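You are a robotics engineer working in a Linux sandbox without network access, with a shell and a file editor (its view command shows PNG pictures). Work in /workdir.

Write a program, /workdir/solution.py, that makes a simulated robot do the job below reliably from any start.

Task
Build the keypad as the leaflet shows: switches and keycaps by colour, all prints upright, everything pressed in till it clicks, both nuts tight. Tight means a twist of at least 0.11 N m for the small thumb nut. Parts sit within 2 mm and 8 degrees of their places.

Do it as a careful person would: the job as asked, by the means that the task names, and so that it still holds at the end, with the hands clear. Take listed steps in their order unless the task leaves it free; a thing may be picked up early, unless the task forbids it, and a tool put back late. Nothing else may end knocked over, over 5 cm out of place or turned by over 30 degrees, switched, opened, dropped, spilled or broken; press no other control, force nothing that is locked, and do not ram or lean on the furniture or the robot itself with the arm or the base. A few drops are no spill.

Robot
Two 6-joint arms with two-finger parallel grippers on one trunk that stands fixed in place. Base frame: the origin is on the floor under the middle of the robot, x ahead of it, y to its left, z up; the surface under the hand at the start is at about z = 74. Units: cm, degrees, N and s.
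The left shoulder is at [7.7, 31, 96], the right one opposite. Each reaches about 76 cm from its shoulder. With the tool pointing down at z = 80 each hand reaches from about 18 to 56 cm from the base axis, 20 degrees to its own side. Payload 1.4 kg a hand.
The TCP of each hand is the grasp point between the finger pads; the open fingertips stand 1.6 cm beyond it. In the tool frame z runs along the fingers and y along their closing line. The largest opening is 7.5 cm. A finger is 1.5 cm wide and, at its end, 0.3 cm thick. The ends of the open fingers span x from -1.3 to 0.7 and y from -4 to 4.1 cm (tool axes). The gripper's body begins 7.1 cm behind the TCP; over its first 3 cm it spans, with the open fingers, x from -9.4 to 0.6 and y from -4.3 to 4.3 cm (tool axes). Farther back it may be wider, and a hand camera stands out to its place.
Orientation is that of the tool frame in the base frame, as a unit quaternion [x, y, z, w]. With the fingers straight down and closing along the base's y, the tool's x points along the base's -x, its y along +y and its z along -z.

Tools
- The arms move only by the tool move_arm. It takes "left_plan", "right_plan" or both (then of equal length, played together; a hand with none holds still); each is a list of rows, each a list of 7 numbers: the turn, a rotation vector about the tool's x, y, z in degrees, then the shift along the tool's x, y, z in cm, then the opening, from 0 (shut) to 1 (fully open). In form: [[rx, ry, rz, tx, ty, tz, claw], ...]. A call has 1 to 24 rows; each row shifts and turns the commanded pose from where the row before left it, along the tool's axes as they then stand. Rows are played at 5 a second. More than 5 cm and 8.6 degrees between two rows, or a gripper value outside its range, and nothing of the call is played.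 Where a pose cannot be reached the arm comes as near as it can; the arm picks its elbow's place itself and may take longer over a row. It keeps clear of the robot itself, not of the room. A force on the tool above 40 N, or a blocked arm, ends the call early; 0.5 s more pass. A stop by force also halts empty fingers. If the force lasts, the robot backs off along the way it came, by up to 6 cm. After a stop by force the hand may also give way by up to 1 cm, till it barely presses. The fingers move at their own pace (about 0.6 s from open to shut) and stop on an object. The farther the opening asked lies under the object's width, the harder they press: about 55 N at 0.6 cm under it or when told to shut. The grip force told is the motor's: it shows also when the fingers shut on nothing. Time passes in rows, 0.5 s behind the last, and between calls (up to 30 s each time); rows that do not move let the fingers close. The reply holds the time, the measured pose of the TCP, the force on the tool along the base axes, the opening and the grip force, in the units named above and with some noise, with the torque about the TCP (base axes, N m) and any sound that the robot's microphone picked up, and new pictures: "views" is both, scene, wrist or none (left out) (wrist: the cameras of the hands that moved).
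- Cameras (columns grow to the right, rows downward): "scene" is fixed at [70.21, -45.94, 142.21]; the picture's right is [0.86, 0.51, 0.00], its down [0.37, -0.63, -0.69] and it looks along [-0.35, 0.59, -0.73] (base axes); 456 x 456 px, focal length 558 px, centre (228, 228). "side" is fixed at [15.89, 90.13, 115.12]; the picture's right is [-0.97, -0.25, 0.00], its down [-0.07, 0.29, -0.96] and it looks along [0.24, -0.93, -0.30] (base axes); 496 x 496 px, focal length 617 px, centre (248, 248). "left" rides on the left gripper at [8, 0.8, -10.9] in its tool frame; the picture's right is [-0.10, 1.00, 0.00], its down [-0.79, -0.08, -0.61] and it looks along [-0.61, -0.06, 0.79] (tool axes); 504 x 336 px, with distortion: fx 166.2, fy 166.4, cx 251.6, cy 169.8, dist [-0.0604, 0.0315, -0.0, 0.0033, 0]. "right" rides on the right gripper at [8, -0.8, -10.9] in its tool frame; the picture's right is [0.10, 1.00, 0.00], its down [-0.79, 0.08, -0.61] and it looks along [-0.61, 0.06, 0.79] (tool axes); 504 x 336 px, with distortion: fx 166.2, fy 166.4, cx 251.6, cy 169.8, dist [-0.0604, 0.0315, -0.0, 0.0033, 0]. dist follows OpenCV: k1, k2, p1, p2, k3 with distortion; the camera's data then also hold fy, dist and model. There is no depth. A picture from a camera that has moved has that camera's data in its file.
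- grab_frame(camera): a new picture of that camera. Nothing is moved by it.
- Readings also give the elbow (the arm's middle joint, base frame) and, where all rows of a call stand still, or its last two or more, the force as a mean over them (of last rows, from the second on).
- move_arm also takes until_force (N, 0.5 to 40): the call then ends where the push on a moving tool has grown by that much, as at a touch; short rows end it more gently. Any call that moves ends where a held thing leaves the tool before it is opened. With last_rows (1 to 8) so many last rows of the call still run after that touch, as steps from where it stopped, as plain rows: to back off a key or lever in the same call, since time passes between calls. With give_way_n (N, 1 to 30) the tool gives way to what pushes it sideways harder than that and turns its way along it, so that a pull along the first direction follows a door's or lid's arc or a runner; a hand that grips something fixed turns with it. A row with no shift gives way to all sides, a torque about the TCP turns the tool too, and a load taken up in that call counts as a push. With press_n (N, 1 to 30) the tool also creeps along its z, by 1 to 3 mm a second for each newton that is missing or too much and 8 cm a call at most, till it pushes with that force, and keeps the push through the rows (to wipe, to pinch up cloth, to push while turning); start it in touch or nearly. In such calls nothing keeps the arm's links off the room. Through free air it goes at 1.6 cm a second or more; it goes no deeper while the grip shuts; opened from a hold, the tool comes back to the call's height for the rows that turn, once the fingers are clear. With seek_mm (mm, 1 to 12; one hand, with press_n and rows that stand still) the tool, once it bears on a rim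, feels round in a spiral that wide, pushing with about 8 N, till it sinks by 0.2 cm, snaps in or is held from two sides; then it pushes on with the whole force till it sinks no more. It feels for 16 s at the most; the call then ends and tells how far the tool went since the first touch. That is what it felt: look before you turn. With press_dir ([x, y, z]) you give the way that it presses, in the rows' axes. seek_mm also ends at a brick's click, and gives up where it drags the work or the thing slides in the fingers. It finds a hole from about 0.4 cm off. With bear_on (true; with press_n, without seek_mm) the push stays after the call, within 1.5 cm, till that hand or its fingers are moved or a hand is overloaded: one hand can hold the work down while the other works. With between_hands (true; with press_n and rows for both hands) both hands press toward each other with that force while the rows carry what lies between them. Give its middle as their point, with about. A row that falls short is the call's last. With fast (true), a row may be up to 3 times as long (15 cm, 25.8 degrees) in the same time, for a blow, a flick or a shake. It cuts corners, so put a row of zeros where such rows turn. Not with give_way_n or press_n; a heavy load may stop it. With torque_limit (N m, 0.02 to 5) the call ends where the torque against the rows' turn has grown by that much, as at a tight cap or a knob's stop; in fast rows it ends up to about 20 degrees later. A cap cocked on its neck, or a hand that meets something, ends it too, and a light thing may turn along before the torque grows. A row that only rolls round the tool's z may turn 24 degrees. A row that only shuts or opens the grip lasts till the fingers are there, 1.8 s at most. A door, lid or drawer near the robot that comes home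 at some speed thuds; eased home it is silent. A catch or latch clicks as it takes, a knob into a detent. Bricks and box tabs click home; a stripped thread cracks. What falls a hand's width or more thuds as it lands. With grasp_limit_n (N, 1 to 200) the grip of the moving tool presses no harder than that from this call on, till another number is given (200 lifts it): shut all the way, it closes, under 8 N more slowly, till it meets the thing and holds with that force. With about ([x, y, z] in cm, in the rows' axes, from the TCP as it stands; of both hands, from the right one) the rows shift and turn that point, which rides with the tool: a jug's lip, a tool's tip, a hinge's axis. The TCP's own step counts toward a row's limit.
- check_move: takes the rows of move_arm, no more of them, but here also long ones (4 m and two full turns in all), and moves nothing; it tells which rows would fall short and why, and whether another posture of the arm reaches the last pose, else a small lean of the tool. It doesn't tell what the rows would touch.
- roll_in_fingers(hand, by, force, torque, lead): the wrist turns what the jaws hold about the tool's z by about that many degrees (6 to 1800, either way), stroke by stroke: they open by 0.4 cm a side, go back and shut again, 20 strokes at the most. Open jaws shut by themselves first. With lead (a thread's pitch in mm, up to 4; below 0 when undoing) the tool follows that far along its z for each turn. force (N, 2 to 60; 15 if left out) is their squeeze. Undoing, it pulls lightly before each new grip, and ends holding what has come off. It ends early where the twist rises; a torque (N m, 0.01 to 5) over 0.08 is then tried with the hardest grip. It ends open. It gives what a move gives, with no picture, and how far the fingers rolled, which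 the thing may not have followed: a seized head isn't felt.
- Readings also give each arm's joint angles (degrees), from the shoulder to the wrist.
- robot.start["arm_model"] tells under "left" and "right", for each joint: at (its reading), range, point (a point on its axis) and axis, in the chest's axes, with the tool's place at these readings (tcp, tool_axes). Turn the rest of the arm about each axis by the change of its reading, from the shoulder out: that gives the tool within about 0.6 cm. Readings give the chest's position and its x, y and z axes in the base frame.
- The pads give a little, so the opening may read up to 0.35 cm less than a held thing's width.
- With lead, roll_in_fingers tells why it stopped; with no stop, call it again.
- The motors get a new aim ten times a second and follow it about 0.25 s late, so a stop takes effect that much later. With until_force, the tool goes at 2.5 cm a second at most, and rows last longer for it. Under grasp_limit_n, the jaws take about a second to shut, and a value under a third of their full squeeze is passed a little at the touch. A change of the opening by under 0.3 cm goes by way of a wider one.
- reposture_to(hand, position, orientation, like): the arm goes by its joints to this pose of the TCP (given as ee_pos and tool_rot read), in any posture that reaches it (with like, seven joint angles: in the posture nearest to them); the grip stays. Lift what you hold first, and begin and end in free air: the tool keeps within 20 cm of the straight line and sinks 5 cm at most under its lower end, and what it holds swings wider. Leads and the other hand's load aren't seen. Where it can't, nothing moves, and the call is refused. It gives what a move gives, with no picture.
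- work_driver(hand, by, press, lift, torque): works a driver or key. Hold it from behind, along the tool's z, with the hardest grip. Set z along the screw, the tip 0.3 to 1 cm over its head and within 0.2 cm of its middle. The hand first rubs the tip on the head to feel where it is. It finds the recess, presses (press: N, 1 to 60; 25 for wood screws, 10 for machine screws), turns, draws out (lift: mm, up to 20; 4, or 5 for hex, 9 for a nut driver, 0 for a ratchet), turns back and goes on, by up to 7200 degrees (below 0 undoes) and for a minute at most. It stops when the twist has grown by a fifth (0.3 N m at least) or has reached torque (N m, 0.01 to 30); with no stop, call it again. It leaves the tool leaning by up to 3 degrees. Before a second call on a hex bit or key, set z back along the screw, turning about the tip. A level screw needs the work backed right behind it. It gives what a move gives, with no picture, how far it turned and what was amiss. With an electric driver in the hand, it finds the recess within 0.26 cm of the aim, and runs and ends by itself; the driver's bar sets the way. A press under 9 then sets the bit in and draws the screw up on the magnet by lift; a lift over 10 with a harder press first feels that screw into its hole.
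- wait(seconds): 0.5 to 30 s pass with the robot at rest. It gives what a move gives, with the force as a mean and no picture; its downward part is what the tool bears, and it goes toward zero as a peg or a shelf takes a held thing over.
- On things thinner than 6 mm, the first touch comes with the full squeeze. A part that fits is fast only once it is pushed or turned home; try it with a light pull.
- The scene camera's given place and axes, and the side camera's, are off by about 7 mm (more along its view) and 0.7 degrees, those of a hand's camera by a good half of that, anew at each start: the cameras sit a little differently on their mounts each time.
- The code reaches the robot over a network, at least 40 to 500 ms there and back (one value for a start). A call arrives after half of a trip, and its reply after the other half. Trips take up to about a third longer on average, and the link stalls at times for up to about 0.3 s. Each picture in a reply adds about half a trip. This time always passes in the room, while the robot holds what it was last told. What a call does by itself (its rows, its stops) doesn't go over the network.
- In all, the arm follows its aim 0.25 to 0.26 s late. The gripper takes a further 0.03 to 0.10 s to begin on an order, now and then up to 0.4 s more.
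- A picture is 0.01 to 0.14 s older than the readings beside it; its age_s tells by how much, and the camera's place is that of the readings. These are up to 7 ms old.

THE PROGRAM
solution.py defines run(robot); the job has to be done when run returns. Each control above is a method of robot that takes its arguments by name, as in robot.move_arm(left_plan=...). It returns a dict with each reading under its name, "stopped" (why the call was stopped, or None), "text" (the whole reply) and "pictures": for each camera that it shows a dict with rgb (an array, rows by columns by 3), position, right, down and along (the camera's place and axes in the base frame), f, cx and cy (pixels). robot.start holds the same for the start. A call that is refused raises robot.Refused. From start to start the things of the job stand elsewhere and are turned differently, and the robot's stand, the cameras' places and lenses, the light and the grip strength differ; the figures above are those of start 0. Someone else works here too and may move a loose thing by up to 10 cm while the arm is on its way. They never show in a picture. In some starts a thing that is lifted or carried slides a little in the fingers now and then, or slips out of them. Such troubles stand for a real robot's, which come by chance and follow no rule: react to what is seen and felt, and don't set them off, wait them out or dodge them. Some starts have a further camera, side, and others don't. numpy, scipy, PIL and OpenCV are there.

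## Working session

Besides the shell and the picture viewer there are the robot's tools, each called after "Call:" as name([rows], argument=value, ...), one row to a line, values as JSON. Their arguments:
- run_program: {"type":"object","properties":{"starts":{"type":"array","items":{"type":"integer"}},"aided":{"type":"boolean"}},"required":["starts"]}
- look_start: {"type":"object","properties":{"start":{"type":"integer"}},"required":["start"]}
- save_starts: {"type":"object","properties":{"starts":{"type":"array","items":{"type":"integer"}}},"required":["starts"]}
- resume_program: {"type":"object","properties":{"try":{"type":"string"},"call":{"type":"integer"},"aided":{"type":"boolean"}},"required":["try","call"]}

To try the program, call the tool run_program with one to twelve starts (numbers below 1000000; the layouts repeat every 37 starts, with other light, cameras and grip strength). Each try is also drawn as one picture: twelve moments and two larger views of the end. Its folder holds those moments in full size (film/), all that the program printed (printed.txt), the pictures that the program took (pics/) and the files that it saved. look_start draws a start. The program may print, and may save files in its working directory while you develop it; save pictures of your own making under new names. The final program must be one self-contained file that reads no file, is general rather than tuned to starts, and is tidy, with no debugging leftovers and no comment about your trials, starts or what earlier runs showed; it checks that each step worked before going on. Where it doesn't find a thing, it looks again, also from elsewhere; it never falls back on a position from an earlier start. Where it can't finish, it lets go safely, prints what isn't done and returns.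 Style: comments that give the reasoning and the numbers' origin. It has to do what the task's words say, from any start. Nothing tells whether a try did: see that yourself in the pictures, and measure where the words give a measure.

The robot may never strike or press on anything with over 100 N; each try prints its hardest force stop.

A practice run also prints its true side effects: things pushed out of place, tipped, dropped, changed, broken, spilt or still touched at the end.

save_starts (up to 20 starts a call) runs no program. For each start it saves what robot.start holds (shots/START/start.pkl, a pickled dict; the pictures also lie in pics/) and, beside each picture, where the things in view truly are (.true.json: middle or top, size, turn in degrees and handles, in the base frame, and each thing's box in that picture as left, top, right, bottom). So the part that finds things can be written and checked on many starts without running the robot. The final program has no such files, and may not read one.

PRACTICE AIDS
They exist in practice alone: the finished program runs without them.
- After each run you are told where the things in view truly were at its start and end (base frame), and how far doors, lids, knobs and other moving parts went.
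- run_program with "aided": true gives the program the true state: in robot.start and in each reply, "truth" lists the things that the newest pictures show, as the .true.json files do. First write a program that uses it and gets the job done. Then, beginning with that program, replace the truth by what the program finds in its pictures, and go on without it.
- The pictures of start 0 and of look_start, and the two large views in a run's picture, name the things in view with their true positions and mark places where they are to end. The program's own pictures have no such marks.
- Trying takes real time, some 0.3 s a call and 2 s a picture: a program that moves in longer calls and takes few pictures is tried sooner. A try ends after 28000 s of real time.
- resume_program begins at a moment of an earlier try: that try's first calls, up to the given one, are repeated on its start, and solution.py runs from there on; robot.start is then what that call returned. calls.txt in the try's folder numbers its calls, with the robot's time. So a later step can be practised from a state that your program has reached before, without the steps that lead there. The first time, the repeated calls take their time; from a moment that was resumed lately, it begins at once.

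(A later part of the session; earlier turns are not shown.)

```bash
cd /workdir; cat src/g_plan.py src/j_feel.py
```

```text
# ---------------------------------------------------------------- choosing a grasp

# Where the jaws take a part. x, y, tips: the place of the fingertips in its frame, high enough to clear
# the plate. length, width: what the jaws span along its x and y. step: degrees between the ways
# they may close on it. side: how far they are tipped about its x.
Handle = namedtuple('Handle', 'tips length width step x y side', defaults=(0, 0, 0))
# symmetry: the least turn that makes no difference. rim, seat: the height of its foot above the table
# when it just misses its place, and when it is in. play: by how much it may be off and still go in.
Spec = namedtuple('Spec', 'handle symmetry rim seat play')
SPECS = {'board': Spec(Handle(-0.17, 16.8, 5.6, 180), 360, 3.25, 1.77, 0.10),
         'plate': Spec(Handle(0.0, 16.8, 5.6, 180), 360, 3.25, 2.0, 0.10),
         'nut': Spec(Handle(0.25, 1.6, 1.6, 30), 30, 3.32, 2.9, 0.06),
         'display': Spec(Handle(0.75, 3.9, 1.85, 90), 360, 2.42, 1.97, 0.07),
         'controller': Spec(Handle(0.75, 3.4, 1.75, 90), 360, 2.42, 1.97, 0.06),
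         'switch': Spec(Handle(0.6, 1.55, 1.55, 90), 90, 2.42, 1.97, 0.09),
         'cap': Spec(Handle(0.2, 1.8, 1.8, 90), 360, 3.49, 3.1, 0.08),
         'knob': Spec(Handle(0.6, 1.95, 1.95, 30), 30, 3.93, 2.9, 0.10)}
LEANS = (0, 8, -8, 16, -16, 24, -24, 32, -32, 39)       # at more than that the hand meets the table
HOVER = 2.5             # the hand looks from so far above a grasp
SPARE, RELEASE = 1.4, 0.9       # it opens so much wider than a part to take it, and to let it go


class Stray(Thing):
    """A part that lies tipped over, or loose on the keypad. Its pose is that of a level frame under its
    middle, with y along the most level of its own axes. `lie` is its own pose in that frame."""

    def __init__(self, kind, colour, pose):
        handle = SPECS[kind].handle
        if not SYMMETRY[kind]:
            pose = pose * Pose(R=about_z(np.degrees(np.arctan2(pose.R[2, 1], pose.R[2, 0]))))
        axis = np.argmin(abs(pose.R[2, :2]))
        level = Pose(pose.p, about_z(np.degrees(np.arctan2(-pose.R[0, axis], pose.R[1, axis]))))
        corners = (level.inv() * pose)(SHAPES[kind].corners())
        low, high = corners.min(0), corners.max(0)
        super().__init__(kind, level * Pose([*(low + high)[:2] / 2, low[2]]), colour)
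        self.lie = self.pose.inv() * pose
        self.shape = self.shape.at(self.lie)
        sizes = (handle.width, handle.length) if axis == 0 else (handle.length, handle.width)
        self.handles = [Handle(tips, *sizes, 90 if abs(pose.R[2, 2]) > 0.9 else 180) for tips in (0.25, 0.5, 0.75)]


def handles(kind):
    """A small part is held by its middle, a long one also off it. Where that is out of reach, the board
    can be lifted by a shaft and the plate with the jaws tipped, which is good for carrying only."""
    middle = SPECS[kind].handle
    if kind == 'board':
        return [middle._replace(x=x) for x in (0, -4, 4)] + [Handle(0.85, 0.6, 0.6, 30, x, y) for x, y in SHAFTS]
    if kind == 'plate':
        return [middle._replace(x=x, side=side) for x in (0, -4, 4) for side in (0, -8, 8, -16, 16)]
    return [middle]


def hand_points(opening):
    """Points on the fingers, the gripper's body (from the task) and the camera, in tool axes."""
    outline = np.vstack([np.linspace(a, b, 4, endpoint=False) for a, b in zip(FINGER, FINGER[1:])])
    outline = np.vstack([outline, outline[outline[:, 0] < 0] + [0, 0.25, 0], outline * [1, 0, 1]])
    body = [(x, y, -7.1) for x in np.linspace(-9.4, 0.6, 8) for y in np.linspace(-4.3, 4.3, 7)]
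    camera = [(x, y, -9.0) for x in (4, 6, 8, 10) for y in (-2.5, 0, 2.5)]
    return np.vstack([finger(outline, opening, -1), finger(outline, opening, 1), body, camera])


def gap(points, shape):
    """The least distance from the points to a shape's bodies (a lower bound; below 0 inside)."""
    return min(((points @ normals.T - offsets).max(1).min() for normals, offsets, _ in shape.bodies), default=9.0)


class Grasp:
    """A way to hold a part by a handle: the jaws are turned by `heading` about the part's upright,
    and lean by `lean` about their closing line. `tool` is their pose in the part's frame."""

    def __init__(self, arm, handle, heading, lean):
        self.arm, self.handle, self.heading, self.lean = arm, handle, heading, lean
        self.key, self.rough = (arm, handle, lean, heading), bool(handle.y or handle.side)
        self.width = handle.width if heading % 180 == 0 else handle.length
        self.opening = min(FULL_OPENING, self.width + SPARE)
        R = about_x(handle.side) @ about_z(heading) @ about_y(-lean) @ DOWN
        # The tip's middle is at tool x = 0.15; a lean brings one of its corners, 0.55 off, down.
        # With the jaws tipped, the higher finger still has to reach the part's foot.
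        height = handle.tips + abs(np.sin(np.radians([lean, handle.side]))) @ [0.55, -self.width / 2]
        self.tool = Pose([handle.x, handle.y, height] - R @ [0.15, 0, TIP], R)

    def shortfall(self, pose):
        """By how much the table keeps the fingers off their place, with the part at a pose."""
        return max(0, TABLE - (pose * self.tool)(hand_points(self.width + 0.5))[:, 2].min())

    def at(self, pose):
        return (pose * self.tool).raised(self.shortfall(pose))

    def blind(self, pose):
        """Does the robot's body hide the part from the hand's camera?"""
        tool = pose * self.tool
        return SLAB.hides(tool.p[None], tool.raised(HOVER)(self.arm.mount.p))[0]


class Poke(Grasp):
    """A way to press on a part's top with the shut fingertips. If they lean, their lower corner does it."""

    def __init__(self, arm, thing, heading, lean):
        super().__init__(arm, Handle(thing.shape.corners()[:, 2].max(), 0, 0, 0), heading, lean)
        R = self.tool.R
        self.tool = Pose(self.handle.tips * UP - R @ [0.15 - np.clip(1.5 * R[2, 0], -0.35, 0.35), 0, TIP], R)


class Planner:
    """Weighs the ways to carry one part to its place, by a cost in which 1 is a slight drawback."""

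    def __init__(self, bench, thing):
        self.bench, self.terrain, self.thing = bench, bench.terrain, thing
        self.others = [other for other in bench.world.things if other is not thing]
        self.spec, self.long = SPECS[thing.kind], thing.kind in LONG_PARTS
        self.verdicts, self.neighbours = {}, {}

    def around(self, pose):
        """The shape of the other things near a pose."""
        if pose not in self.neighbours:
            self.neighbours[pose] = joined(t.shape.hiding().at(t.pose) for t in self.others
                                           if norm(t.pose.p - pose.p) < 8 + 9 * self.long + 9 * (t.kind in LONG_PARTS))
        return self.neighbours[pose]

    def strain(self, grasp, pose, spares=(SPARE,), room=0.15):
        """How awkward a grasp is with the part at a pose. spares: by how much the jaws get wider than
        the part. room: how far the hand is to stay from other things."""
        tool = grasp.at(pose)
        points = tool(np.vstack([hand_points(grasp.width + spare) for spare in spares]))
        bound, likely, seen = self.terrain.depths(points[points[:, 2] > TABLE + 0.05])
        if likely.max() > 2:
            return np.inf
        read, joints = grasp.arm.solve(tool.raised(HOVER))
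        if joints is None or abs(joints[5]) > 112 or joints[2] < 20:
            return np.inf
        body = body_room(read.raised(-HOVER))
        if body < -0.3:
            return np.inf
        # Each term: how far something falls below what is comfortable, in units of a slight drawback.
        lacks = [(60 - joints[2]) / 20, (abs(joints[5]) - 85) / 25, (1.0 - body) / 0.4, grasp.shortfall(pose) / 0.07,
                 (room - gap(points, self.around(pose))) / 0.1, (likely.max() - 1) / 0.4,
                 (min(bound.max(), 5) - 1) / 2.5, (min(seen.max(), 5) - 1) / 0.8]
        return np.sum(np.maximum(lacks, 0) ** 2) + 25 * np.mean(bound > 0) + 3 * grasp.blind(pose)

    def allowed(self, grasp, pose):
        key = grasp, pose
        if key not in self.verdicts:
            tool = grasp.at(pose)
            self.verdicts[key] = grasp.arm.solve(tool)[0] and self.bench.allows(grasp.arm, tool.raised(HOVER), tool)
        return self.verdicts[key]

    def options(self, pose, placing):
        """(cost, grasp) of all that reaches the part at a pose, the cheapest first. A lean costs, above all
        in placing, as it flattens the camera's view and lets the wrist give way. The keys stand too close
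        for a finger between them, so there the jaws close across the row."""
        found, margins = [], ((0, RELEASE), 0.15 if self.long else 0.3) if placing else ()
        for arm, handle, lean in product(self.bench.arms, handles(self.thing.kind), LEANS):
            for heading in range(0, 360, 180 if placing and self.thing.kind in ('switch', 'cap') else handle.step):
                grasp = Grasp(arm, handle, heading, lean)
                if norm((pose(grasp.tool.p) - arm.shoulder)[:2]) < 56 + lean / 3 and not (placing and grasp.rough):
                    cost = self.strain(grasp, pose, *margins) + abs(handle.x) / 5 + abs(handle.side) / 8 \
                        + (1 if placing else 0.3) * ((lean / 20) ** 2 + abs(lean) / 40)
                    found.append((cost + 2 * self.thing.failures.count(grasp.key), grasp))
        return sorted((option for option in found if option[0] < np.inf), key=lambda option: option[0])

    def cramp(self):
        """What it costs at least to pick the part up."""
        return min([cost for cost, _ in self.options(self.thing.upright, False)], default=np.inf)

    def shove(self, limit):
        """(grasp, pose, shift) to push the part into the open with the front edges of the nearly shut fingers:
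        they come down as for a grasp at that pose. None if no way costs less than a limit."""
        source, free, ways = self.thing.pose, self.terrain.free(self.others), []
        radius = np.linalg.norm(self.thing.shape.corners()[:, :2], axis=1).max()
        for heading, length in product(range(0, 360, 15), (4, 6.5)):
            ahead = -source.R @ about_z(heading)[:, 0]
            room = free[self.terrain.cells(source.p + np.linspace(radius + 1.5, length, 6)[:, None] * ahead)]
            poses = [source.moved(s * ahead) for s in np.linspace(-radius - 1, length - radius - 0.4, 4)]
            for arm, lean in product(self.bench.arms, LEANS[:5]) if room.min() > 0.6 * radius else ():
                grasp = Grasp(arm, Handle(0.3, 0.6, 0.6, 0), heading, lean)
                cost = max(self.strain(grasp, pose, (0,)) for pose in poses) + (lean / 20) ** 2 + (max(0, 3.5 - room[-1]) / 0.8) ** 2
                ways.append((cost, grasp, poses[0], poses[-1]))
        for cost, grasp, start, end in sorted(ways, key=lambda way: way[0]):
            if cost < limit and self.allowed(grasp, start) and self.allowed(grasp, end):
                say('  shove', self.thing.name, float(cost), grasp.arm.name, grasp.heading, grasp.lean, start.p, end.p)  #D
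                return grasp, start, end.p - start.p
        return None

    def spots(self, *arms):
        """(cost, pose) of places to set the part down, handy for these arms. There is seldom room
        for a long part on the table, but it can lie across the keypad, above all the small ones."""
        places = self.terrain.points[::4, ::4, 0].reshape(-1, 3).astype(float)
        cost = sum(((np.hypot(*(places - arm.shoulder)[:, :2].T) - 38) / 6) ** 2 for arm in arms) \
            + (np.maximum(0, 32 - places[:, 0]) / 4) ** 2 + (np.maximum(0, abs(places[:, 1]) - 22) / 4) ** 2
        size = np.array([self.spec.handle.length, self.spec.handle.width, 0]) / 2
        outline = size * [(x, y, 0) for x in np.linspace(-1, 1, 13) for y in (-1, 0, 1)]
        found, free = [], self.terrain.free(self.others)
        for yaw in range(0, 360, 30):
            room = free[self.terrain.cells(places[:, None] + outline @ about_z(yaw).T)].min(1)
            total = cost + np.where(room > 0.5, (np.maximum(0, 2.6 - room) / 0.6) ** 2, np.inf)
            found += [(0.2 * total[k], standing(*places[k, :2], yaw)) for k in np.argsort(total)[:2] if total[k] < np.inf]
        if self.long and self.bench.pad in self.others:
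            for yaw in (70, 90, 110, 250, 270, 290):
                pose = self.bench.pad.pose * standing(0, 0, yaw, self.spec.seat - 0.1)
                found.append(((min(0, gap(pose.raised(0.2)(outline), self.around(pose))) / 0.1) ** 2, pose))
        return found

    def spot(self, grasp):
        """Where best to set the part down from a grasp."""
        spots = [(cost + self.strain(grasp, pose), pose) for cost, pose in self.spots(grasp.arm)]
        return next((pose for cost, pose in sorted(spots, key=lambda spot: spot[0])
                     if cost < np.inf and self.allowed(grasp, pose)), None)

    def detours(self, picks, places):
        """Plans in which the part is set down once and taken anew."""
        def best(options, spot):
            return sorted(((cost + self.strain(grasp, spot), grasp) for cost, grasp in options), key=lambda o: o[0])[:2]
        n = 40 if self.long else 5
        return [(cost + s + t, a, b, spot) for cost, spot in self.spots(picks[0][1].arm, places[0][1].arm)
                for (s, a), (t, b) in product(best(picks[:n], spot), best(places[:n], spot))]

    def righting(self, failures):
        """(grasp, pose) to pick a stray up and set it down. The jaws lean one way to take it and the other
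        way to let go, which turns it by up to 71 degrees; it falls the rest. From its back it takes two rounds."""
        stray, plans = self.thing, []
        wanted = max(0, stray.lie.tilt - 90) if stray.lie.tilt > 150 else 0
        for arm, handle, lean in product(self.bench.arms, stray.handles, LEANS):
            for heading in range(0, 360, handle.step):
                a = Grasp(arm, handle, heading, lean)
                cost = self.strain(a, stray.pose) + 3 * handle.tips + 0.3 * (lean / 20) ** 2 + 5 * failures.count((arm, lean))
                for b in (Grasp(arm, handle, heading, other) for other in LEANS if cost < np.inf):
                    tilt = (b.tool * a.tool.inv() * stray.lie).tilt
                    plans.append((cost + 0.3 * (b.lean / 20) ** 2 + ((tilt - wanted) / 12) ** 2, a, b))
        for cost, a, b in sorted(plans, key=lambda plan: plan[0])[:40]:
            spot = self.allowed(a, stray.pose) and self.spot(b)
            if spot:
                pose = spot * b.tool * a.tool.inv()
                say('  right', stray.name, 'cost', float(cost), a.arm.name, a.heading, a.handle.tips, a.lean, b.lean, 'tilt', stray.lie.tilt, '->', (pose * stray.lie).tilt)  #D
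                return a, pose.raised(max(b.shortfall(spot), TABLE - pose(stray.shape.corners())[:, 2].min()))
        raise Trouble(f'no hand can take up the {stray.name}')

    def plan(self, target, tried):
        """(grasp, pose, final): how to pick the part up, where to put it, and whether that is the target.
        The pose may differ from the target by a turn that the part's symmetry allows.
        tried: the (arm, heading) with which the part would not go in."""
        source = self.thing.upright
        picks = self.options(source, False)
        places = sorted(((cost + 1.5 * tried.count((grasp.arm, grasp.heading)), grasp)
                         for cost, grasp in self.options(target, True)), key=lambda option: option[0])
        plans = [(s + t, a, b, None) for s, a in picks for t, b in places
                 if a.key[:3] == b.key[:3] and (a.heading - b.heading) % self.spec.symmetry == 0]
        extra = 5 if self.long else 2.5         # what a detour costs
        if picks and places and min([plan[0] for plan in plans] + [np.inf]) > picks[0][0] + places[0][0] + extra - 1:
            plans += [(cost + extra, *rest) for cost, *rest in self.detours(picks, places)]
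        for cost, a, b, spot in sorted(plans, key=lambda plan: plan[0])[:60]:
            if cost < np.inf and self.allowed(a, source) and self.allowed(b, target) \
                    and (not spot or self.allowed(a, spot) and self.allowed(b, spot)):
                say('  plan', self.thing.name, 'cost', float(cost), a.arm.name, a.heading, a.lean, tuple(a.handle)[4:], 'direct' if not spot else ('via', ps(spot), b.arm.name, b.heading, b.lean, b.handle.x))  #D
                return a, spot or target * Pose(R=about_z(b.heading - a.heading)), not spot
        self.thing.sure = False
        raise Trouble(f'no hand can bring the {self.thing.name} to its place')


# ---------------------------------------------------------------- finding a hole by touch

SINK = 0.1              # cm by which the soft arm reads too low under the push of a tap
SHOULDER = np.eye(6)[1]         # one degree down of the shoulder's joint


class Hole:
    """What is known of where a hole truly is, as odds for its offset from where the pictures put it."""

    REACH = 0.45        # the pictures are never farther off; a drop beyond that is some other edge
    OFFSETS = np.moveaxis(np.mgrid[-REACH:REACH:37j, -REACH:REACH:37j], 0, -1)      # 0.025 cm apart

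    def __init__(self, play):
        far = np.linalg.norm(self.OFFSETS, axis=2)
        self.play, self.odds = play, np.exp(-0.5 * (far / 0.08) ** 2) + 0.05 * np.exp(-0.5 * (far / 0.2) ** 2)

    def missed(self, offset):
        self.odds *= 1 - 0.8 * np.exp(-(np.linalg.norm(self.OFFSETS - offset[:2], axis=2) / self.play) ** 4)

    def found(self, offset):
        self.odds = np.exp(-0.5 * (np.linalg.norm(self.OFFSETS - offset[:2], axis=2) / 0.1) ** 2)

    @property
    def best(self):
        """Where to aim, as taps scatter by 0.07 cm."""
        odds = ndimage.gaussian_filter(self.odds, 0.07 / 0.025)
        return np.r_[self.OFFSETS[np.unravel_index(np.argmax(odds), odds.shape)], 0]


class Tapper:
    """Taps a held part on the rim of its hole. Only the shoulder's joint lifts and drops it: the others
    stay put by their friction, so the taps land within a millimetre of each other."""

    def __init__(self, hold, goal, first):
        """goal: the tool's pose with the part over the hole, at the rim's height. first: the first tap's offset."""
        self.hold, self.arm, self.goal, self.target = hold, hold.arm, goal, None
        self.arm.move(goal.moved(first).raised(0.7), pace=1)
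        self.command = self.arm.reach(goal.moved(first))
        self.drop = SHOULDER / -self.arm.chain.forward(self.command)[1][5, 1]     # degrees for 1 cm down

    def tap(self, aim):
        """Tap at an offset from the goal. Returns the offset at which the tool has landed."""
        arm, target = self.arm, self.goal.moved(aim)
        # 0.5 cm up and 0.6 cm down, each with the joint's friction on top.
        up, down = -0.5 * self.drop - 0.7 * SHOULDER, 0.6 * self.drop + 0.8 * SHOULDER
        lifted = self.command + up
        if self.target and norm((target.p - self.target.p)[:2]) < 0.3:
            miss = 0.4 * self.target.minus(arm.tool) + target.minus(self.target)
            self.command = self.command + arm.correction(miss * [1, 1, 1, 1, 1, 0])
        else:
            for gain in (0.9, 0.6):     # a long step is measured in the air
                arm.play([self.command + up] * 2)
                miss = target.minus(arm.tool)
                if norm(miss[3:5]) > 2:
                    raise Trouble(f'something holds the {self.hold.thing.name} back')
                self.command = self.command + gain * arm.correction(miss)
        self.target = target
        if not arm.play([lifted, *np.linspace(self.command + up, self.command + down, 4)]) or not self.hold.firm:
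            raise Trouble(f'the {self.hold.thing.name} has slipped')
        return arm.tool.p - self.goal.p

    def follow_ray(self, height):
        """A part that touches too high or too low lies elsewhere on the camera's line of sight."""
        ray = self.goal.R @ (self.hold.pose.p - self.arm.mount.p)
        shift = ray / ray[2] * height
        self.goal, self.hold.pose = self.goal.moved(shift), self.hold.pose.moved(-shift @ self.goal.R)
        self.command = self.command - height * self.drop
```

```bash
cd /workdir; cat src/fa_find.py; cat exp/dev.py exp/dbg.py; cat tools/show.py tools/replay.py
```

```text
# ---------------------------------------------------------------- finding the parts

CELL = 0.15                                     # cm per pixel of a top view
CORNER, CELLS = np.array([12.0, -45.0]), (440, 600)     # it covers all that either hand can reach


def fuse(shots, points, sharpness=6):
    """The colours at an array of points, as a mean that favours near and steep views, and its weight."""
    total, weights = np.zeros(points.shape, np.float32), np.full(points.shape[:2], 1e-12, np.float32)
    for shot in shots:
        seen = shot.pose.inv()(points).astype(np.float32)
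        pixels = shot.pixels(seen)
        height = shot.pose.p[2] - points[..., 2]
        nearness = np.sum(seen * seen, -1) ** -0.5
        weight = shot.clear(pixels, 2.5) * (seen[..., 2] > 3) * (height * nearness) ** sharpness * (20 * nearness) ** 2
        total += sample(shot.colours, pixels) * weight[..., None]
        weights += weight
    return total / weights[..., None], weights


def top_view(shots, z):
    cells = np.moveaxis(np.indices(CELLS), 0, -1)
    colours, weights = fuse(shots, np.dstack([CORNER + CELL * cells, np.full(CELLS, z)]))
    colours[weights < 0.003] = 1
    return colours


def best_views(shots, pose, shape, n):
    """The n pictures that show most of a thing, most finely."""
    corners = pose(shape.corners())

    def worth(shot):
        seen = shot.pose.inv()(corners)
        clear = shot.clear(shot.pixels(seen), 2) & (seen[:, 2] > 3)
        return clear.mean() ** 3 * (shot.pose.p[2] - pose.p[2]) / norm(shot.pose.p - pose.p) ** 2.5
    worths = [worth(shot) for shot in shots]
    return [shots[k] for k in np.argsort(worths)[::-1][:n] if worths[k] > 0.15 * max(worths)]


def peaks(scores, least, apart, n):
    """(score, cell) of the n highest local maxima."""
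    top = (scores > least) & (scores == ndimage.maximum_filter(scores, int(apart / CELL)))
    return sorted(zip(scores[top], map(tuple, np.argwhere(top))), reverse=True)[:n]


def oblongs(view):
    """Poses of the clearest outlines of the keypad's size in a top view, each either way round.
    Edges count by the square of their complex direction, so clutter sums to nothing."""
    smooth = cv2.GaussianBlur(np.log(view.clip(0.02) + 0.15), (0, 0), 1.0)
    slopes = np.gradient(smooth, axis=0) + 1j * np.gradient(smooth, axis=1)
    edges = np.sum(slopes ** 2, 2) / (np.sum(abs(slopes) ** 2, 2) + 0.03 ** 2)
    edges = fft.fft2(ndimage.gaussian_filter(edges, 1.3).astype(np.complex64))
    outline = mark(rectangle(0, 0, 0, LENGTH + 0.4, WIDTH)).samples
    yaws, scores = np.arange(0, 180, 3), []
    for yaw in yaws:
        template = np.zeros(CELLS, np.complex64)
        cells = np.round(outline[:, :3] @ about_z(yaw).T / CELL).astype(int)
        template[cells[:, 0], cells[:, 1]] = -(outline[:, 3:6] @ about_z(yaw).T @ [1, 1j, 0]) ** 2 / len(cells)
        scores.append(fft.ifft2(edges * np.conj(fft.fft2(template))).real)
    best = np.argmax(scores, 0)
    return [standing(*CORNER + CELL * np.array(cell), yaws[best[cell]] + flip)
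            for _, cell in peaks(np.max(scores, 0), 0.15, 3.0, 10) for flip in (0, 180)]


def greenness(view, pose):
    """The part of a long part's face that is green in a top view."""
    points = pose([(x, y, 0) for x in np.arange(-7, 7.1, 0.5) for y in (-2, -1, 0, 1, 2)])
    tint = tints(sample(view, ((points[None, :, :2] - CORNER) / CELL)[..., ::-1]))[0]
    return np.mean(tint[:, 0] < -0.08)


def stud_glint(shots, pose):
    """How much brighter than the dark floor the base's two studs are in the pictures."""
    points = pose([[(x + dx, y, z) for z in (2.0, 2.4, 2.8, 3.1)] for x, y in STUDS for dx in (-0.1, 0.1, -0.8 * np.sign(x))])
    level = np.log(fuse(shots, points, 2)[0].sum(2) + 0.1).mean(1).reshape(2, 3)
    return float(np.mean(level[:, :2].max(1) - level[:, 2]))


def find_long(shots, thing, taken):
    """The pose of the base, the board or the plate (None if it does not show).
    The top view is sharp at one height only, so the heights of a rest and of the table are tried."""
    loose = thing.spread is ANYHOW
    best = (0.5, None)
    for z in (TABLE + 1.5, TABLE + 0.5):
        view = top_view(shots, z)
        for guess in oblongs(view):
            if any(norm((guess.p - other.p)[:2]) < 3 for other in taken) \
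                    or (greenness(view, guess) > 0.7) != (thing.colour == 'green'):
                continue
            guess = guess.raised((z - TABLE - 0.4) * loose)
            views = best_views(shots, guess, thing.shape, 4)
            fit = Fit(views, thing.shape, guess, [0.15, 0.15, 0.1, 1, 1, 0.7] if loose else [0.004, 0.004, 0.1, 1, 1, 0.05], 9)
            fit = Fit(views, thing.shape, fit.pose, [0.1, 0.1, 0.1, 1, 1, 0.5] if loose else [0.004, 0.004, 0.1, 1, 1, 0.05], 4.5)
            if fit.pose.tilt < 30 and -0.5 < fit.pose.p[2] - TABLE < (2.5 if loose else 0.5) and fit.count > 40:
                score = fit.share + (0.5 * np.clip(stud_glint(views, fit.pose), -0.3, 0.3) if thing.colour == 'black' else 0)
                best = max(best, (score, fit.pose), key=lambda found: found[0])
        if best[0] > 0.65:
            break
    return best[1]


def likeness(tint, colour):
    """1 where a tint is that of a paint; toward 0 elsewhere. Gloss and shade change the
    saturation and the brightness much, the hue little."""
    wanted = tints(np.array(PAINT[colour]))
    strength, off = norm(wanted[:2]), tint - wanted
    along, across = (off[..., :2] @ about_z(np.degrees(np.arctan2(*wanted[1::-1])))[:2, :2]).T
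    dark = wanted[2] < -0.7
    return np.exp(-(along.T / (0.04 + 0.06 * dark + 0.35 * strength)) ** 2 - (across.T / (0.035 + 0.06 * dark + 0.08 * strength)) ** 2
                  - (off[..., 2] / (0.22 if colour == 'white' else 0.4)) ** 2)


def ring_mean(image, inner, outer):
    reach = int(outer / CELL)
    distance = CELL * np.hypot(*np.mgrid[-reach:reach + 1, -reach:reach + 1])
    ring = ((distance >= inner) & (distance <= outer)).astype(np.float32)
    return cv2.filter2D(image.astype(np.float32), -1, ring / ring.sum())


def patches(tint, kind, colour):
    """Places in a top view with a patch of a part's colour and size, and mostly table round it."""
    table = np.exp(-(np.hypot(tint[..., 0], tint[..., 1]) / 0.06) ** 2 - ((tint[..., 2] + 0.1) / 0.45) ** 4)
    own = likeness(tint, colour)
    size, inner, outer = (1.1, 2.2, 2.8) if kind in WINDOWS else (0.8, 1.3, 1.9)
    scores = (ring_mean(own, 0, size) - ring_mean(own, inner, outer)).clip(0) * ring_mean(table, inner, outer)
    return [(score, CORNER + CELL * np.array(cell)) for score, cell in peaks(scores, 0.06, 2.0, 6)]


def parting(shot, shape, pose):
    """How cleanly a shape's outline in a picture parts the colours within from those round it:
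    1 if no colour occurs on both sides, 0 if they are the same."""
    mask = np.zeros(shot.clearance.shape, np.uint8)
    for _, _, corners in shape.bodies:
        cv2.fillConvexPoly(mask, cv2.convexHull(np.round(16 * shot.project(pose(corners))).astype(np.int32)), 1, shift=4)
    grown = [cv2.dilate(mask, np.ones((n, n))) for n in (3, 9)]
    sides = [np.flatnonzero(side & (shot.clearance > 1.5)) for side in (cv2.erode(mask, np.ones((3, 3))), grown[1] - grown[0])]
    if min(map(len, sides)) < 15:
        return 0.0
    sides = [tints(shot.rgb.reshape(-1, 3)[side[::1 + len(side) // 150]] / shot.arm.table_colour) for side in sides]
    own, other = ([np.exp(-np.sum(((a[:, None] - b) / [0.04, 0.04, 0.15]) ** 2, 2)).mean(1) for a, b in zip(sides, order)]
                  for order in (sides, sides[::-1]))
    return float(sum(np.mean(a / (a + b)) for a, b in zip(own, other)) - 1)


FACE_STEP = 0.04        # cm per pixel of a straightened face


def drawn_face(thing, nx, ny):
    """The brightness of a part's top, as a picture that reaches so many pixels from its middle."""
    canvas = np.full((2 * ny + 1, 2 * nx + 1), np.mean(PAINT[thing.colour]), np.float32)
    for outline, paint in face(thing.kind, thing.colour)[2]:
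        corners = np.round((outline[:, :2] / FACE_STEP + [nx, ny]) * 16).astype(np.int32)
        cv2.fillPoly(canvas, [corners], float(np.mean(PAINT[paint])), shift=4)
    return canvas


def face_match(shot, thing, pose):
    """How well a part's top in one picture correlates with its drawing, allowing a shift of 0.16 cm."""
    height, half, _ = face(thing.kind, thing.colour)
    nx, ny = (np.array(half) / FACE_STEP).astype(int) + 4
    x, y = np.meshgrid(FACE_STEP * np.arange(-nx, nx + 1), FACE_STEP * np.arange(-ny, ny + 1))
    pixels = shot.project(pose(np.dstack([x, y, np.full(x.shape, height)])))
    if not shot.clear(pixels[4:-4, 4:-4], 0.5).all():
        return None
    # The lens blurs by about a pixel: stretch that as the view is stretched.
    spread = np.linalg.inv(np.stack([pixels[ny, nx + 1] - pixels[ny, nx], pixels[ny + 1, nx] - pixels[ny, nx]], 1))
    offsets = np.moveaxis(np.mgrid[-10:11, -10:11][::-1], 0, -1) @ np.linalg.inv(spread).T
    blur = np.exp(-0.5 * np.sum(offsets ** 2, -1) / 0.85 ** 2).astype(np.float32)
    canvas = cv2.filter2D(drawn_face(thing, nx, ny), -1, blur / blur.sum(), borderType=cv2.BORDER_REPLICATE)
    seen = sample(shot.rgb, pixels).mean(2)
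    return float(cv2.matchTemplate(seen, canvas[4:-4, 4:-4], cv2.TM_CCOEFF_NORMED).max())


def vote(shot, thing, turns):
    """Add a picture's evidence on which way a print points: the log likelihood of each correlation,
    weighted more than by the number of pixels, as blur misleads in far pictures."""
    matches = [face_match(shot, thing, pose) for pose in turns] if len(turns) > 1 else [None]
    if None not in matches:
        ray = shot.pose.p - turns[0].p
        pixels = shot.focal[0] ** 2 * (ray @ turns[0].R[:, 2]) / norm(ray) ** 3
        thing.votes -= (pixels / 100) ** 1.5 * np.log(1 - np.clip(matches, 0, 0.97) ** 2)


# Edge share times face match that a part of each kind reaches as a rule.
USUAL = {'nut': 0.85, 'display': 0.72, 'controller': 0.57, 'switch': 0.65, 'cap': 0.88, 'knob': 0.7}
SYMMETRY = {'cap': 90, 'switch': 90, 'display': 180, 'controller': 180, 'nut': 0, 'knob': 0}     # of the outline


def identify(shots, place):
    """(score, thing): the small part that best explains the pictures at a place. 1 is a usual score."""
    views = best_views(shots, Pose(place), SHAPES['cap'], 3)
    ring = np.array([circle(*place + 1.1 * UP, r) for r in (0.45, 0.6)])
    tint = tints(np.median(fuse(views, ring)[0].reshape(-1, 3), 0))
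    fitting = {colour: likeness(tint, colour) for _, colour in SMALL_PARTS}
    best = (0.0, None)
    for kind, colour in dict.fromkeys(SMALL_PARTS):
        if fitting[colour] < 0.15 * max(fitting.values()):
            continue
        thing, period = Thing(kind, Pose(), colour), SYMMETRY[kind]
        fit = max((Fit(views, thing.shape, Pose(place, about_z(yaw)), [1e-3, 1e-3, 0.3 if period else 1e-3, 0.4, 0.4, 0.03], 4.5)
                   for yaw in range(0, period or 1, 30)), key=lambda fit: fit.count)
        thing.pose = standing(*fit.pose.p[:2], fit.pose.yaw, place[2])
        match = max(np.mean([m for shot in views for m in [face_match(shot, thing, pose)] if m is not None] or [0])
                    for pose in thing.turns())
        score = fit.share * match / USUAL[kind] / (0.8 if colour == 'white' else 1) \
            * (fitting[colour] / max(fitting.values())) ** 0.2
        best = max(best, (score, thing), key=lambda found: found[0])
    return best


def find_small(shots, wanted, known):
    """(score, thing) for all that looks like one of the wanted (kind, colour), best first."""
    tint = tints(top_view(shots, TABLE + 1.1))
    candidates = sorted((patch for kind, colour in dict.fromkeys(wanted) for patch in patches(tint, kind, colour)),
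                        key=lambda patch: -patch[0])
    taken, found = [thing.pose.p[:2] for thing in known if thing.kind in SYMMETRY], []
    covered = joined(thing.shape.at(thing.pose) for thing in known if thing.kind not in SYMMETRY)
    for _, place in candidates:
        if all(norm(place - other) > 1.2 for other in taken) \
                and not covered.hides(np.array([[*place, TABLE]]), np.array([*place, TABLE + 20]))[0]:
            taken.append(place)
            found.append(identify(shots, np.r_[place, TABLE]))
    return sorted((f for f in found if f[1] and (f[1].kind, f[1].colour) in wanted), key=lambda f: -f[0])
LIMIT=4200
class TimeUp(BaseException): pass
def note(arm,tag):
    if heard(arm): say('     ..',tag,heard(arm))
class Counted:
    def __init__(s,r): s.r=r; s.n=0; s.start=r.start; s.Refused=r.Refused; s.truth=r.start.get('truth'); s.time=0
    def __getattr__(s,k):
        f=getattr(s.r,k)
        def g(**kw):
            if time.time()-T0>LIMIT: raise TimeUp()
            rep=f(**kw); s.n+=1; s.time=rep.get('time_s',s.time)
            if rep.get('truth'): s.truth=rep['truth']
            x=[l for l in rep['text'].split('\n') if not l.startswith(('left_','right_','time','chest','truth','stops so'))and l and l not in('taken','every row is in reach') and 'joints allow' not in l]
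            if x: open('texts.txt','a').write(f"{s.n} {s.time} {k} {x}"[:600]+'\n')
            if rep.get('stopped') or k!='check_move' and 'out of reach' in rep['text']: say('  !!',s.n,x)
            return rep
        return g
SHOTS=[]; TAPS=[]; T0=time.time(); START=int(os.getcwd().split('start')[-1]) if 'start' in os.getcwd() else 0
def clock(job): r=job.arms[0].robot; return f'[n {r.n} t {r.time:.0f} real {time.time()-T0:.0f} cpu {time.process_time():.0f} loose {job.loose}]'
def heard(arm): return ' '.join(l for l in arm.reply['text'].split('\n') if 'heard' in l)
def P2(P): return (P.p.copy(),P.R.copy())
def keep(job,shot,fits):
    a=shot.arm; h=getattr(job,'hold',None)
    SHOTS.append(dict(n=a.robot.n,arm=a.name,png=cv2.imencode('.png',shot.rgb.astype(np.uint8))[1],pose=P2(shot.pose),mount=P2(a.mount),read=P2(shot.read),joints=shot.joints,slip=shot.slip,errors=a.errors.copy(),table=a.table_colour,
        opening=shot.opening,focal=shot.focal,centre=shot.centre,lens=shot.lens,things=[(t.kind,t.colour,*P2(t.pose),t.votes.copy(),[round(f.share,2) for s,u,f in fits if u is t and s is shot]) for t in job.world.things],
        hold=h and (h.thing.kind,h.thing.colour,*P2(h.pose)),placed=list(PLACED),truth=a.robot.truth))
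    if len(SHOTS)%10==0: dump(job)
PLACED=[]
def dump(job):
    pickle.dump(dict(shots=SHOTS,taps=TAPS,bound=job.terrain.bound,model={k:job.arms[0].robot.start[k] for k in('arm_model','chest position','chest axes')}),open('dev.pkl','wb'))
def after(job,arm,thing,seat): PLACED.append((thing.kind,thing.colour,*P2(seat)))
def true_rel(job):
    T=job.arms[0].robot.truth or []; B=[t for t in T if t['name']=='keypad base']
    if B:
        B=standing(*B[0]['centre'][:2],B[0]['yaw']); say('  TRUTH',[(t['name'],B.inv()(t['centre'])[:2].round(1).tolist(),round(t['foot_top_z'][0]-74,2),round(wrap(t['yaw']-B.yaw)),t['tilt']) for t in T[1:] if np.all(abs(B.inv()(t['centre'])[:2])<[9,3])],'base',B.p[:2],round(B.yaw))
def wrap_up(job):
    try:
        say('END',clock(job)); job.view(job.pad.pose.p,0,CRUISE,job.pad); true_rel(job)
    except BaseException: pass
    dump(job)
_install=Job.install
def install(job,kind,colour,seat):
    try: _install(job,kind,colour,seat)
    except Failure as e:
        say('GAVE UP',kind,colour,e); print('GAVE UP',kind,colour)
        if kind in LONG_PARTS: raise
        job.free_hand()
Job.install=install
import pickle,time,os
np.set_printoptions(precision=2, suppress=True, linewidth=170)
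def kind_of(name):
    for k,w in(('base','base'),('board','board'),('plate','plate'),('nut','nut'),('knob','knob'),('display','display'),('controller','controller'),('switch','key switch'),('cap','keycap')):
        if w in name: return k
def draw(shot,items,sc=2,crop=None):
    im=cv2.resize(shot.rgb[:,:,::-1].astype(np.uint8),None,fx=sc,fy=sc,interpolation=cv2.INTER_CUBIC)
    for sh,pose,*col in items:
        s=sh.seen_from(pose.inv()(shot.pose.p)); u=shot.project(pose(s[:,:3]))
        for a in u[shot.clear(u)]: cv2.circle(im,tuple(np.round((a+0.5)*sc-0.5).astype(int)),0 if sc<4 else 1,col[0] if col else(255,0,255),-1)
    return im if crop is None else im[crop[1]*sc:crop[3]*sc,crop[0]*sc:crop[2]*sc]
def truth_things(T):
    return [Thing(kind_of(t['name']),standing(*t['centre'][:2],t['yaw'],t['foot_top_z'][0]),t['name'].split()[0] if 'key' in t['name'].split()[1][:3] else None) for t in T if kind_of(t['name'])]
def say(*a):
    open('log.txt','a').write(' '.join(f'{x:.2f}' if isinstance(x,float) else str(x) for x in a)+'\n')
def ps(P): return f'[{P.p[0]:.2f} {P.p[1]:.2f} {P.p[2]:.2f} yaw {P.yaw:.1f} tilt {P.tilt:.1f}]'
"""python show.py RUN n n n ... : shots with the map drawn in -> /tmp/show.png"""
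from replay import *
D,arms=load(sys.argv[1]); ims=[]
if len(sys.argv)==2: print([(s['n'],s['arm'][0],s['hold'] and s['hold'][0]) for s in D['shots']]); sys.exit()
crop=eval(os.environ.get('CROP','(92,0,412,240)')); sc=int(os.environ.get('SC',2))
for n in map(int,sys.argv[2:]):
    S=min(D['shots'],key=lambda s:abs(s['n']-n)); a,sh=restore(S,arms)
    items=[(t.shape,t.pose,(0,255,255)) for t in things_of(S)] if os.environ.get('MAP','1')=='1' else []
    if S['hold'] and os.environ.get('HOLD','1')=='1': items.append((SHAPES[S['hold'][0]],sh.pose*a.mount.inv()*Pose(*S['hold'][2:])))
    im=np.ascontiguousarray(draw(sh,items,sc,crop)); cv2.putText(im,str(S['n']),(5,20),0,0.7,(0,0,255),2); ims.append(im)
k=int(os.environ.get('COLS',2)); ims+=[ims[0]*0]*(-len(ims)%k)
cv2.imwrite('/tmp/show.png',np.vstack([np.hstack(ims[i:i+k]) for i in range(0,len(ims),k)]))
from lib import *
import types
def load(run):
    D=pickle.load(open(f'/workdir/runs/{run}/dev.pkl','rb')); s=int(run.split('start')[1])
    st=pickle.load(open(f'/workdir/shots/{s%37}/start.pkl','rb')); st.update(D['model'])
    return D,{n:Arm(FakeRobot(st),n,Ear()) for n in('left','right')}
def restore(S,arms):
    a=arms[S['arm']]; a.errors=S['errors'].copy(); a.table_colour=S['table']; a.read=Pose(*S['read']); a.joints=S['joints']; a.opening=S['opening']; a.slip=S['slip']; a.aim=a.read
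    pic=dict(rgb=cv2.imdecode(S['png'],1),f=S['focal'][0],fy=S['focal'][1],cx=S['centre'][0],cy=S['centre'][1],dist=S['lens'])
    sh=Shot(pic,a); sh.slip=S['slip']; sh.locate(); return a,sh
def things_of(S):
    out=[]
    for k,c,p,R,v,_ in S['things']:
        t=Thing(k,Pose(p,R),c); t.votes=v; out.append(t)
    return out
def bench_of(D,arms,S=None):
    S=S or D['shots'][-1]
    for s in D['shots']:
        if s['n']<=S['n']: arms[s['arm']].errors=s['errors'].copy()
    te=Terrain(); te.bound=D['bound']; te.edge=15
    inward=te.STEP*ndimage.distance_transform_edt(te.bound>TABLE+1.5); te.likely=np.minimum(te.bound,TABLE+2+1.6*inward)
    T=things_of(S); pad=[t for t in T if t.kind=='base'][0]
    return types.SimpleNamespace(arms=list(arms.values()),terrain=te,pad=pad,world=types.SimpleNamespace(things=T),allows=lambda *a:True)
```

```bash
cd /workdir; grep -n "yellow switch" runs/037_start1032/log.txt | head -60; grep -n "NOT THERE" runs/037_start10*/log.txt | cut -c1-150
```

```text
294:PART yellow switch [45.63 23.76 73.99 yaw 70.4 tilt 0.1] votes [0.] [n 597 t 1023 real 1806 cpu 86 loose 0]
295:  plan yellow switch cost 1.69 left 270 0 (0, 0, 0) direct
296:  identify yellow switch -> yellow switch 0.95 votes [0.]
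303:  adopt yellow switch [42.69 14.35 74.00 yaw 36.7 tilt 0.0] 1.03
304:PART yellow switch [42.69 14.35 74.00 yaw 36.7 tilt 0.0] votes [0.] [n 615 t 1045 real 1832 cpu 87 loose 0]
305:  plan yellow switch cost 3.19 left 0 0 (0, 0, 0) direct
306:  identify yellow switch -> nut 0.52 votes [0.]
314:  adopt yellow switch [54.01 23.57 74.00 yaw 34.7 tilt 0.0] 0.92
315:PART yellow switch [54.01 23.57 74.00 yaw 34.7 tilt 0.0] votes [0.] [n 638 t 1072 real 1862 cpu 89 loose 0]
316:  plan yellow switch cost 4.50 left 0 8 (0, 0, 0) ('via', '[32.80 1.40 74.00 yaw -60.0 tilt 0.0]', 'right', 180, 0, 0)
317:  identify yellow switch -> yellow switch 0.88 votes [0.]
322:PART yellow switch [32.80 1.56 74.00 yaw -59.7 tilt 0.0] votes [0.] [n 657 t 1098 real 1893 cpu 92 loose 0]
323:  plan yellow switch cost 1.82 right 90 0 (0, 0, 0) direct
324:  identify yellow switch -> None 0.00 votes [0.]
325:  NOT THERE yellow switch [32.79 1.66 74.00 yaw -60.6 tilt 0.0] {'base': (0.8, 191)}
326:  TROUBLE the yellow switch is not where it was [n 663 t 1108 real 1905 cpu 94 loose 0]
328:  adopt yellow switch [32.84 1.73 74.00 yaw 28.9 tilt 0.0] 0.83
329:PART yellow switch [32.84 1.73 74.00 yaw 28.9 tilt 0.0] votes [0.] [n 672 t 1122 real 1919 cpu 94 loose 0]
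330:  plan yellow switch cost 1.80 right 0 0 (0, 0, 0) direct
331:  identify yellow switch -> None 0.00 votes [0.]
332:  NOT THERE yellow switch [32.79 1.66 74.00 yaw 32.1 tilt 0.0] {'base': (0.74, 177)}
333:  TROUBLE the yellow switch is not where it was [n 678 t 1131 real 1930 cpu 96 loose 0]
335:  stray? yellow switch 0.30 [35.95 31.45 74.39 yaw -168.9 tilt 41.4]
337:  adopt yellow switch [32.79 1.68 74.00 yaw 27.4 tilt 0.0] 0.72
338:  identify yellow switch -> yellow switch 0.68 votes [0.]
340:  stray! yellow switch 0.85 [32.82 1.63 74.02 yaw 32.3 tilt 2.2] [n 705 t 1170 real 1975 cpu 101 loose 0]
341:PART yellow switch [32.79 1.65 74.00 yaw 31.2 tilt 0.0] votes [0.] [n 705 t 1170 real 1975 cpu 101 loose 0]
342:  plan yellow switch cost 1.79 right 0 0 (0, 0, 0) direct
343:  identify yellow switch -> None 0.00 votes [0.]
344:  NOT THERE yellow switch [32.75 1.60 74.00 yaw 30.4 tilt 0.0] {'base': (0.79, 192)}
345:  TROUBLE the yellow switch is not where it was [n 711 t 1180 real 1988 cpu 102 loose 0]
347:  stray? yellow switch 0.41 [36.12 31.40 74.39 yaw -169.0 tilt 41.7]
348:  stray! yellow switch 0.05 [36.04 31.05 74.44 yaw -175.3 tilt 63.6] [n 729 t 1206 real 2016 cpu 106 loose 0]
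350:  adopt yellow switch [32.73 1.70 74.00 yaw 26.8 tilt 0.0] 0.78
351:  identify yellow switch -> yellow switch 0.19 votes [0.]
352:  NOT THERE yellow switch [33.05 1.25 74.00 yaw 28.0 tilt 0.0] {'base': (0.66, 219)}
353:  stray? yellow switch 0.88 [32.69 1.73 74.13 yaw 33.2 tilt 2.7]
354:  stray! yellow switch 0.82 [32.82 1.69 74.10 yaw 31.3 tilt 5.3] [n 747 t 1231 real 2045 cpu 109 loose 0]
355:  right yellow switch cost 0.95 left 0 0.25 0 0 tilt 5.35 -> 5.35
359:  TROUBLE the yellow switch had fallen [n 762 t 1252 real 2071 cpu 111 loose 0]
361:  adopt yellow switch [42.81 18.80 74.00 yaw 88.7 tilt 0.0] 0.93
362:PART yellow switch [42.81 18.80 74.00 yaw 88.7 tilt 0.0] votes [0.] [n 769 t 1261 real 2080 cpu 112 loose 0]
363:  plan yellow switch cost 4.38 left 180 0 (0, 0, 0) ('via', '[32.80 1.40 74.00 yaw -150.0 tilt 0.0]', 'right', 180, 0, 0)
364:  identify yellow switch -> yellow switch 0.89 votes [0.]
370:PART yellow switch [32.85 1.42 74.00 yaw -150.2 tilt 0.0] votes [0.] [n 794 t 1293 real 2116 cpu 114 loose 0]
371:  plan yellow switch cost 1.81 right 180 0 (0, 0, 0) direct
372:  identify yellow switch -> None 0.00 votes [0.]
373:  NOT THERE yellow switch [32.83 1.54 74.00 yaw -152.4 tilt 0.0] {'base': (0.8, 185)}
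374:  TROUBLE the yellow switch is not where it was [n 800 t 1303 real 2127 cpu 116 loose 0]
376:  adopt yellow switch [32.83 1.58 74.00 yaw 25.2 tilt 0.0] 1.00
377:PART yellow switch [32.83 1.58 74.00 yaw 25.2 tilt 0.0] votes [0.] [n 809 t 1316 real 2142 cpu 117 loose 0]
378:  plan yellow switch cost 1.80 right 0 0 (0, 0, 0) direct
379:  identify yellow switch -> None 0.00 votes [0.]
380:  NOT THERE yellow switch [32.84 1.58 74.00 yaw 28.7 tilt 0.0] {'base': (0.77, 158)}
381:  TROUBLE the yellow switch is not where it was [n 815 t 1326 real 2152 cpu 118 loose 0]
383:  adopt yellow switch [32.85 1.60 74.00 yaw 28.5 tilt 0.0] 0.86
384:PART yellow switch [32.85 1.60 74.00 yaw 28.5 tilt 0.0] votes [0.] [n 824 t 1339 real 2167 cpu 119 loose 0]
385:  plan yellow switch cost 1.80 right 0 0 (0, 0, 0) direct
386:  identify yellow switch -> None 0.00 votes [0.]
387:  NOT THERE yellow switch [32.81 1.56 74.00 yaw 27.2 tilt 0.0] {'base': (0.8, 184)}
runs/037_start1014/log.txt:229:  NOT THERE yellow switch [51.91 19.51 73.99 yaw -37.9 tilt 0.0] {'base': (0.0, 0)}
runs/037_start1022/log.txt:261:  NOT THERE white switch [56.02 19.87 74.02 yaw 24.9 tilt 0.0] {'base': (0.84, 499)}
runs/037_start1022/log.txt:391:  NOT THERE yellow cap [39.53 6.75 74.00 yaw 7.4 tilt 0.0] {'base': (0.8, 199)}
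runs/037_start1022/log.txt:412:  NOT THERE orange cap [74.03 -6.20 73.97 yaw 50.2 tilt 0.0] {'base': (0.7, 117)}
runs/037_start1024/log.txt:45:  NOT THERE nut [44.88 2.91 74.02 yaw 0.0 tilt 0.0] {'base': (0.97, 265)}
runs/037_start1024/log.txt:234:  NOT THERE white switch [42.36 22.57 74.00 yaw 59.4 tilt 0.0] {'base': (0.88, 149)}
runs/037_start1027/log.txt:312:  NOT THERE blue cap [51.40 -7.11 74.00 yaw 39.7 tilt 0.0] {'base': (0.0, 0)}
runs/037_start1028/log.txt:276:  NOT THERE white switch [63.73 -3.17 73.98 yaw 27.6 tilt 0.1] {'base': (0.0, 0)}
runs/037_start1028/log.txt:283:  NOT THERE white switch [63.72 -3.13 74.00 yaw 28.9 tilt 0.0] {'base': (0.0, 0)}
runs/037_start1028/log.txt:290:  NOT THERE white switch [63.74 -3.11 74.00 yaw 26.8 tilt 0.0] {'base': (0.0, 0)}
runs/037_start1028/log.txt:297:  NOT THERE white switch [63.71 -3.10 74.00 yaw 28.4 tilt 0.0] {'base': (0.0, 0)}
runs/037_start1028/log.txt:322:  NOT THERE white switch [63.75 -3.12 74.00 yaw 29.0 tilt 0.0] {'base': (0.0, 0)}
runs/037_start1028/log.txt:337:  NOT THERE white switch [31.51 -0.15 74.00 yaw 118.5 tilt 0.0] {'base': (0.79, 231)}
runs/037_start1029/log.txt:459:  NOT THERE red switch [40.41 2.67 74.01 yaw -15.9 tilt 0.0] {'base': (0.57, 39)}
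runs/037_start1032/log.txt:197:  NOT THERE display [38.53 -5.95 74.00 yaw -2.1 tilt 0.0] {'base': (0.9, 225)}
runs/037_start1032/log.txt:223:  NOT THERE controller [48.77 -4.97 73.99 yaw 55.0 tilt 0.1] {'base': (0.83, 362)}
runs/037_start1032/log.txt:230:  NOT THERE controller [48.82 -4.91 74.00 yaw 54.5 tilt 0.0] {'base': (0.85, 364)}
runs/037_start1032/log.txt:325:  NOT THERE yellow switch [32.79 1.66 74.00 yaw -60.6 tilt 0.0] {'base': (0.8, 191)}
runs/037_start1032/log.txt:332:  NOT THERE yellow switch [32.79 1.66 74.00 yaw 32.1 tilt 0.0] {'base': (0.74, 177)}
runs/037_start1032/log.txt:344:  NOT THERE yellow switch [32.75 1.60 74.00 yaw 30.4 tilt 0.0] {'base': (0.79, 192)}
runs/037_start1032/log.txt:352:  NOT THERE yellow switch [33.05 1.25 74.00 yaw 28.0 tilt 0.0] {'base': (0.66, 219)}
runs/037_start1032/log.txt:373:  NOT THERE yellow switch [32.83 1.54 74.00 yaw -152.4 tilt 0.0] {'base': (0.8, 185)}
runs/037_start1032/log.txt:380:  NOT THERE yellow switch [32.84 1.58 74.00 yaw 28.7 tilt 0.0] {'base': (0.77, 158)}
runs/037_start1032/log.txt:387:  NOT THERE yellow switch [32.81 1.56 74.00 yaw 27.2 tilt 0.0] {'base': (0.8, 184)}
runs/037_start1032/log.txt:394:  NOT THERE yellow switch [32.79 1.55 74.00 yaw 30.4 tilt 0.0] {'base': (0.8, 183)}
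runs/037_start1032/log.txt:434:  NOT THERE white switch [55.01 7.62 73.98 yaw 8.9 tilt 0.1] {'base': (0.71, 355)}
runs/037_start1032/log.txt:683:  NOT THERE yellow cap [37.75 -10.21 74.00 yaw -4.5 tilt 0.0] {'base': (0.78, 374)}
```

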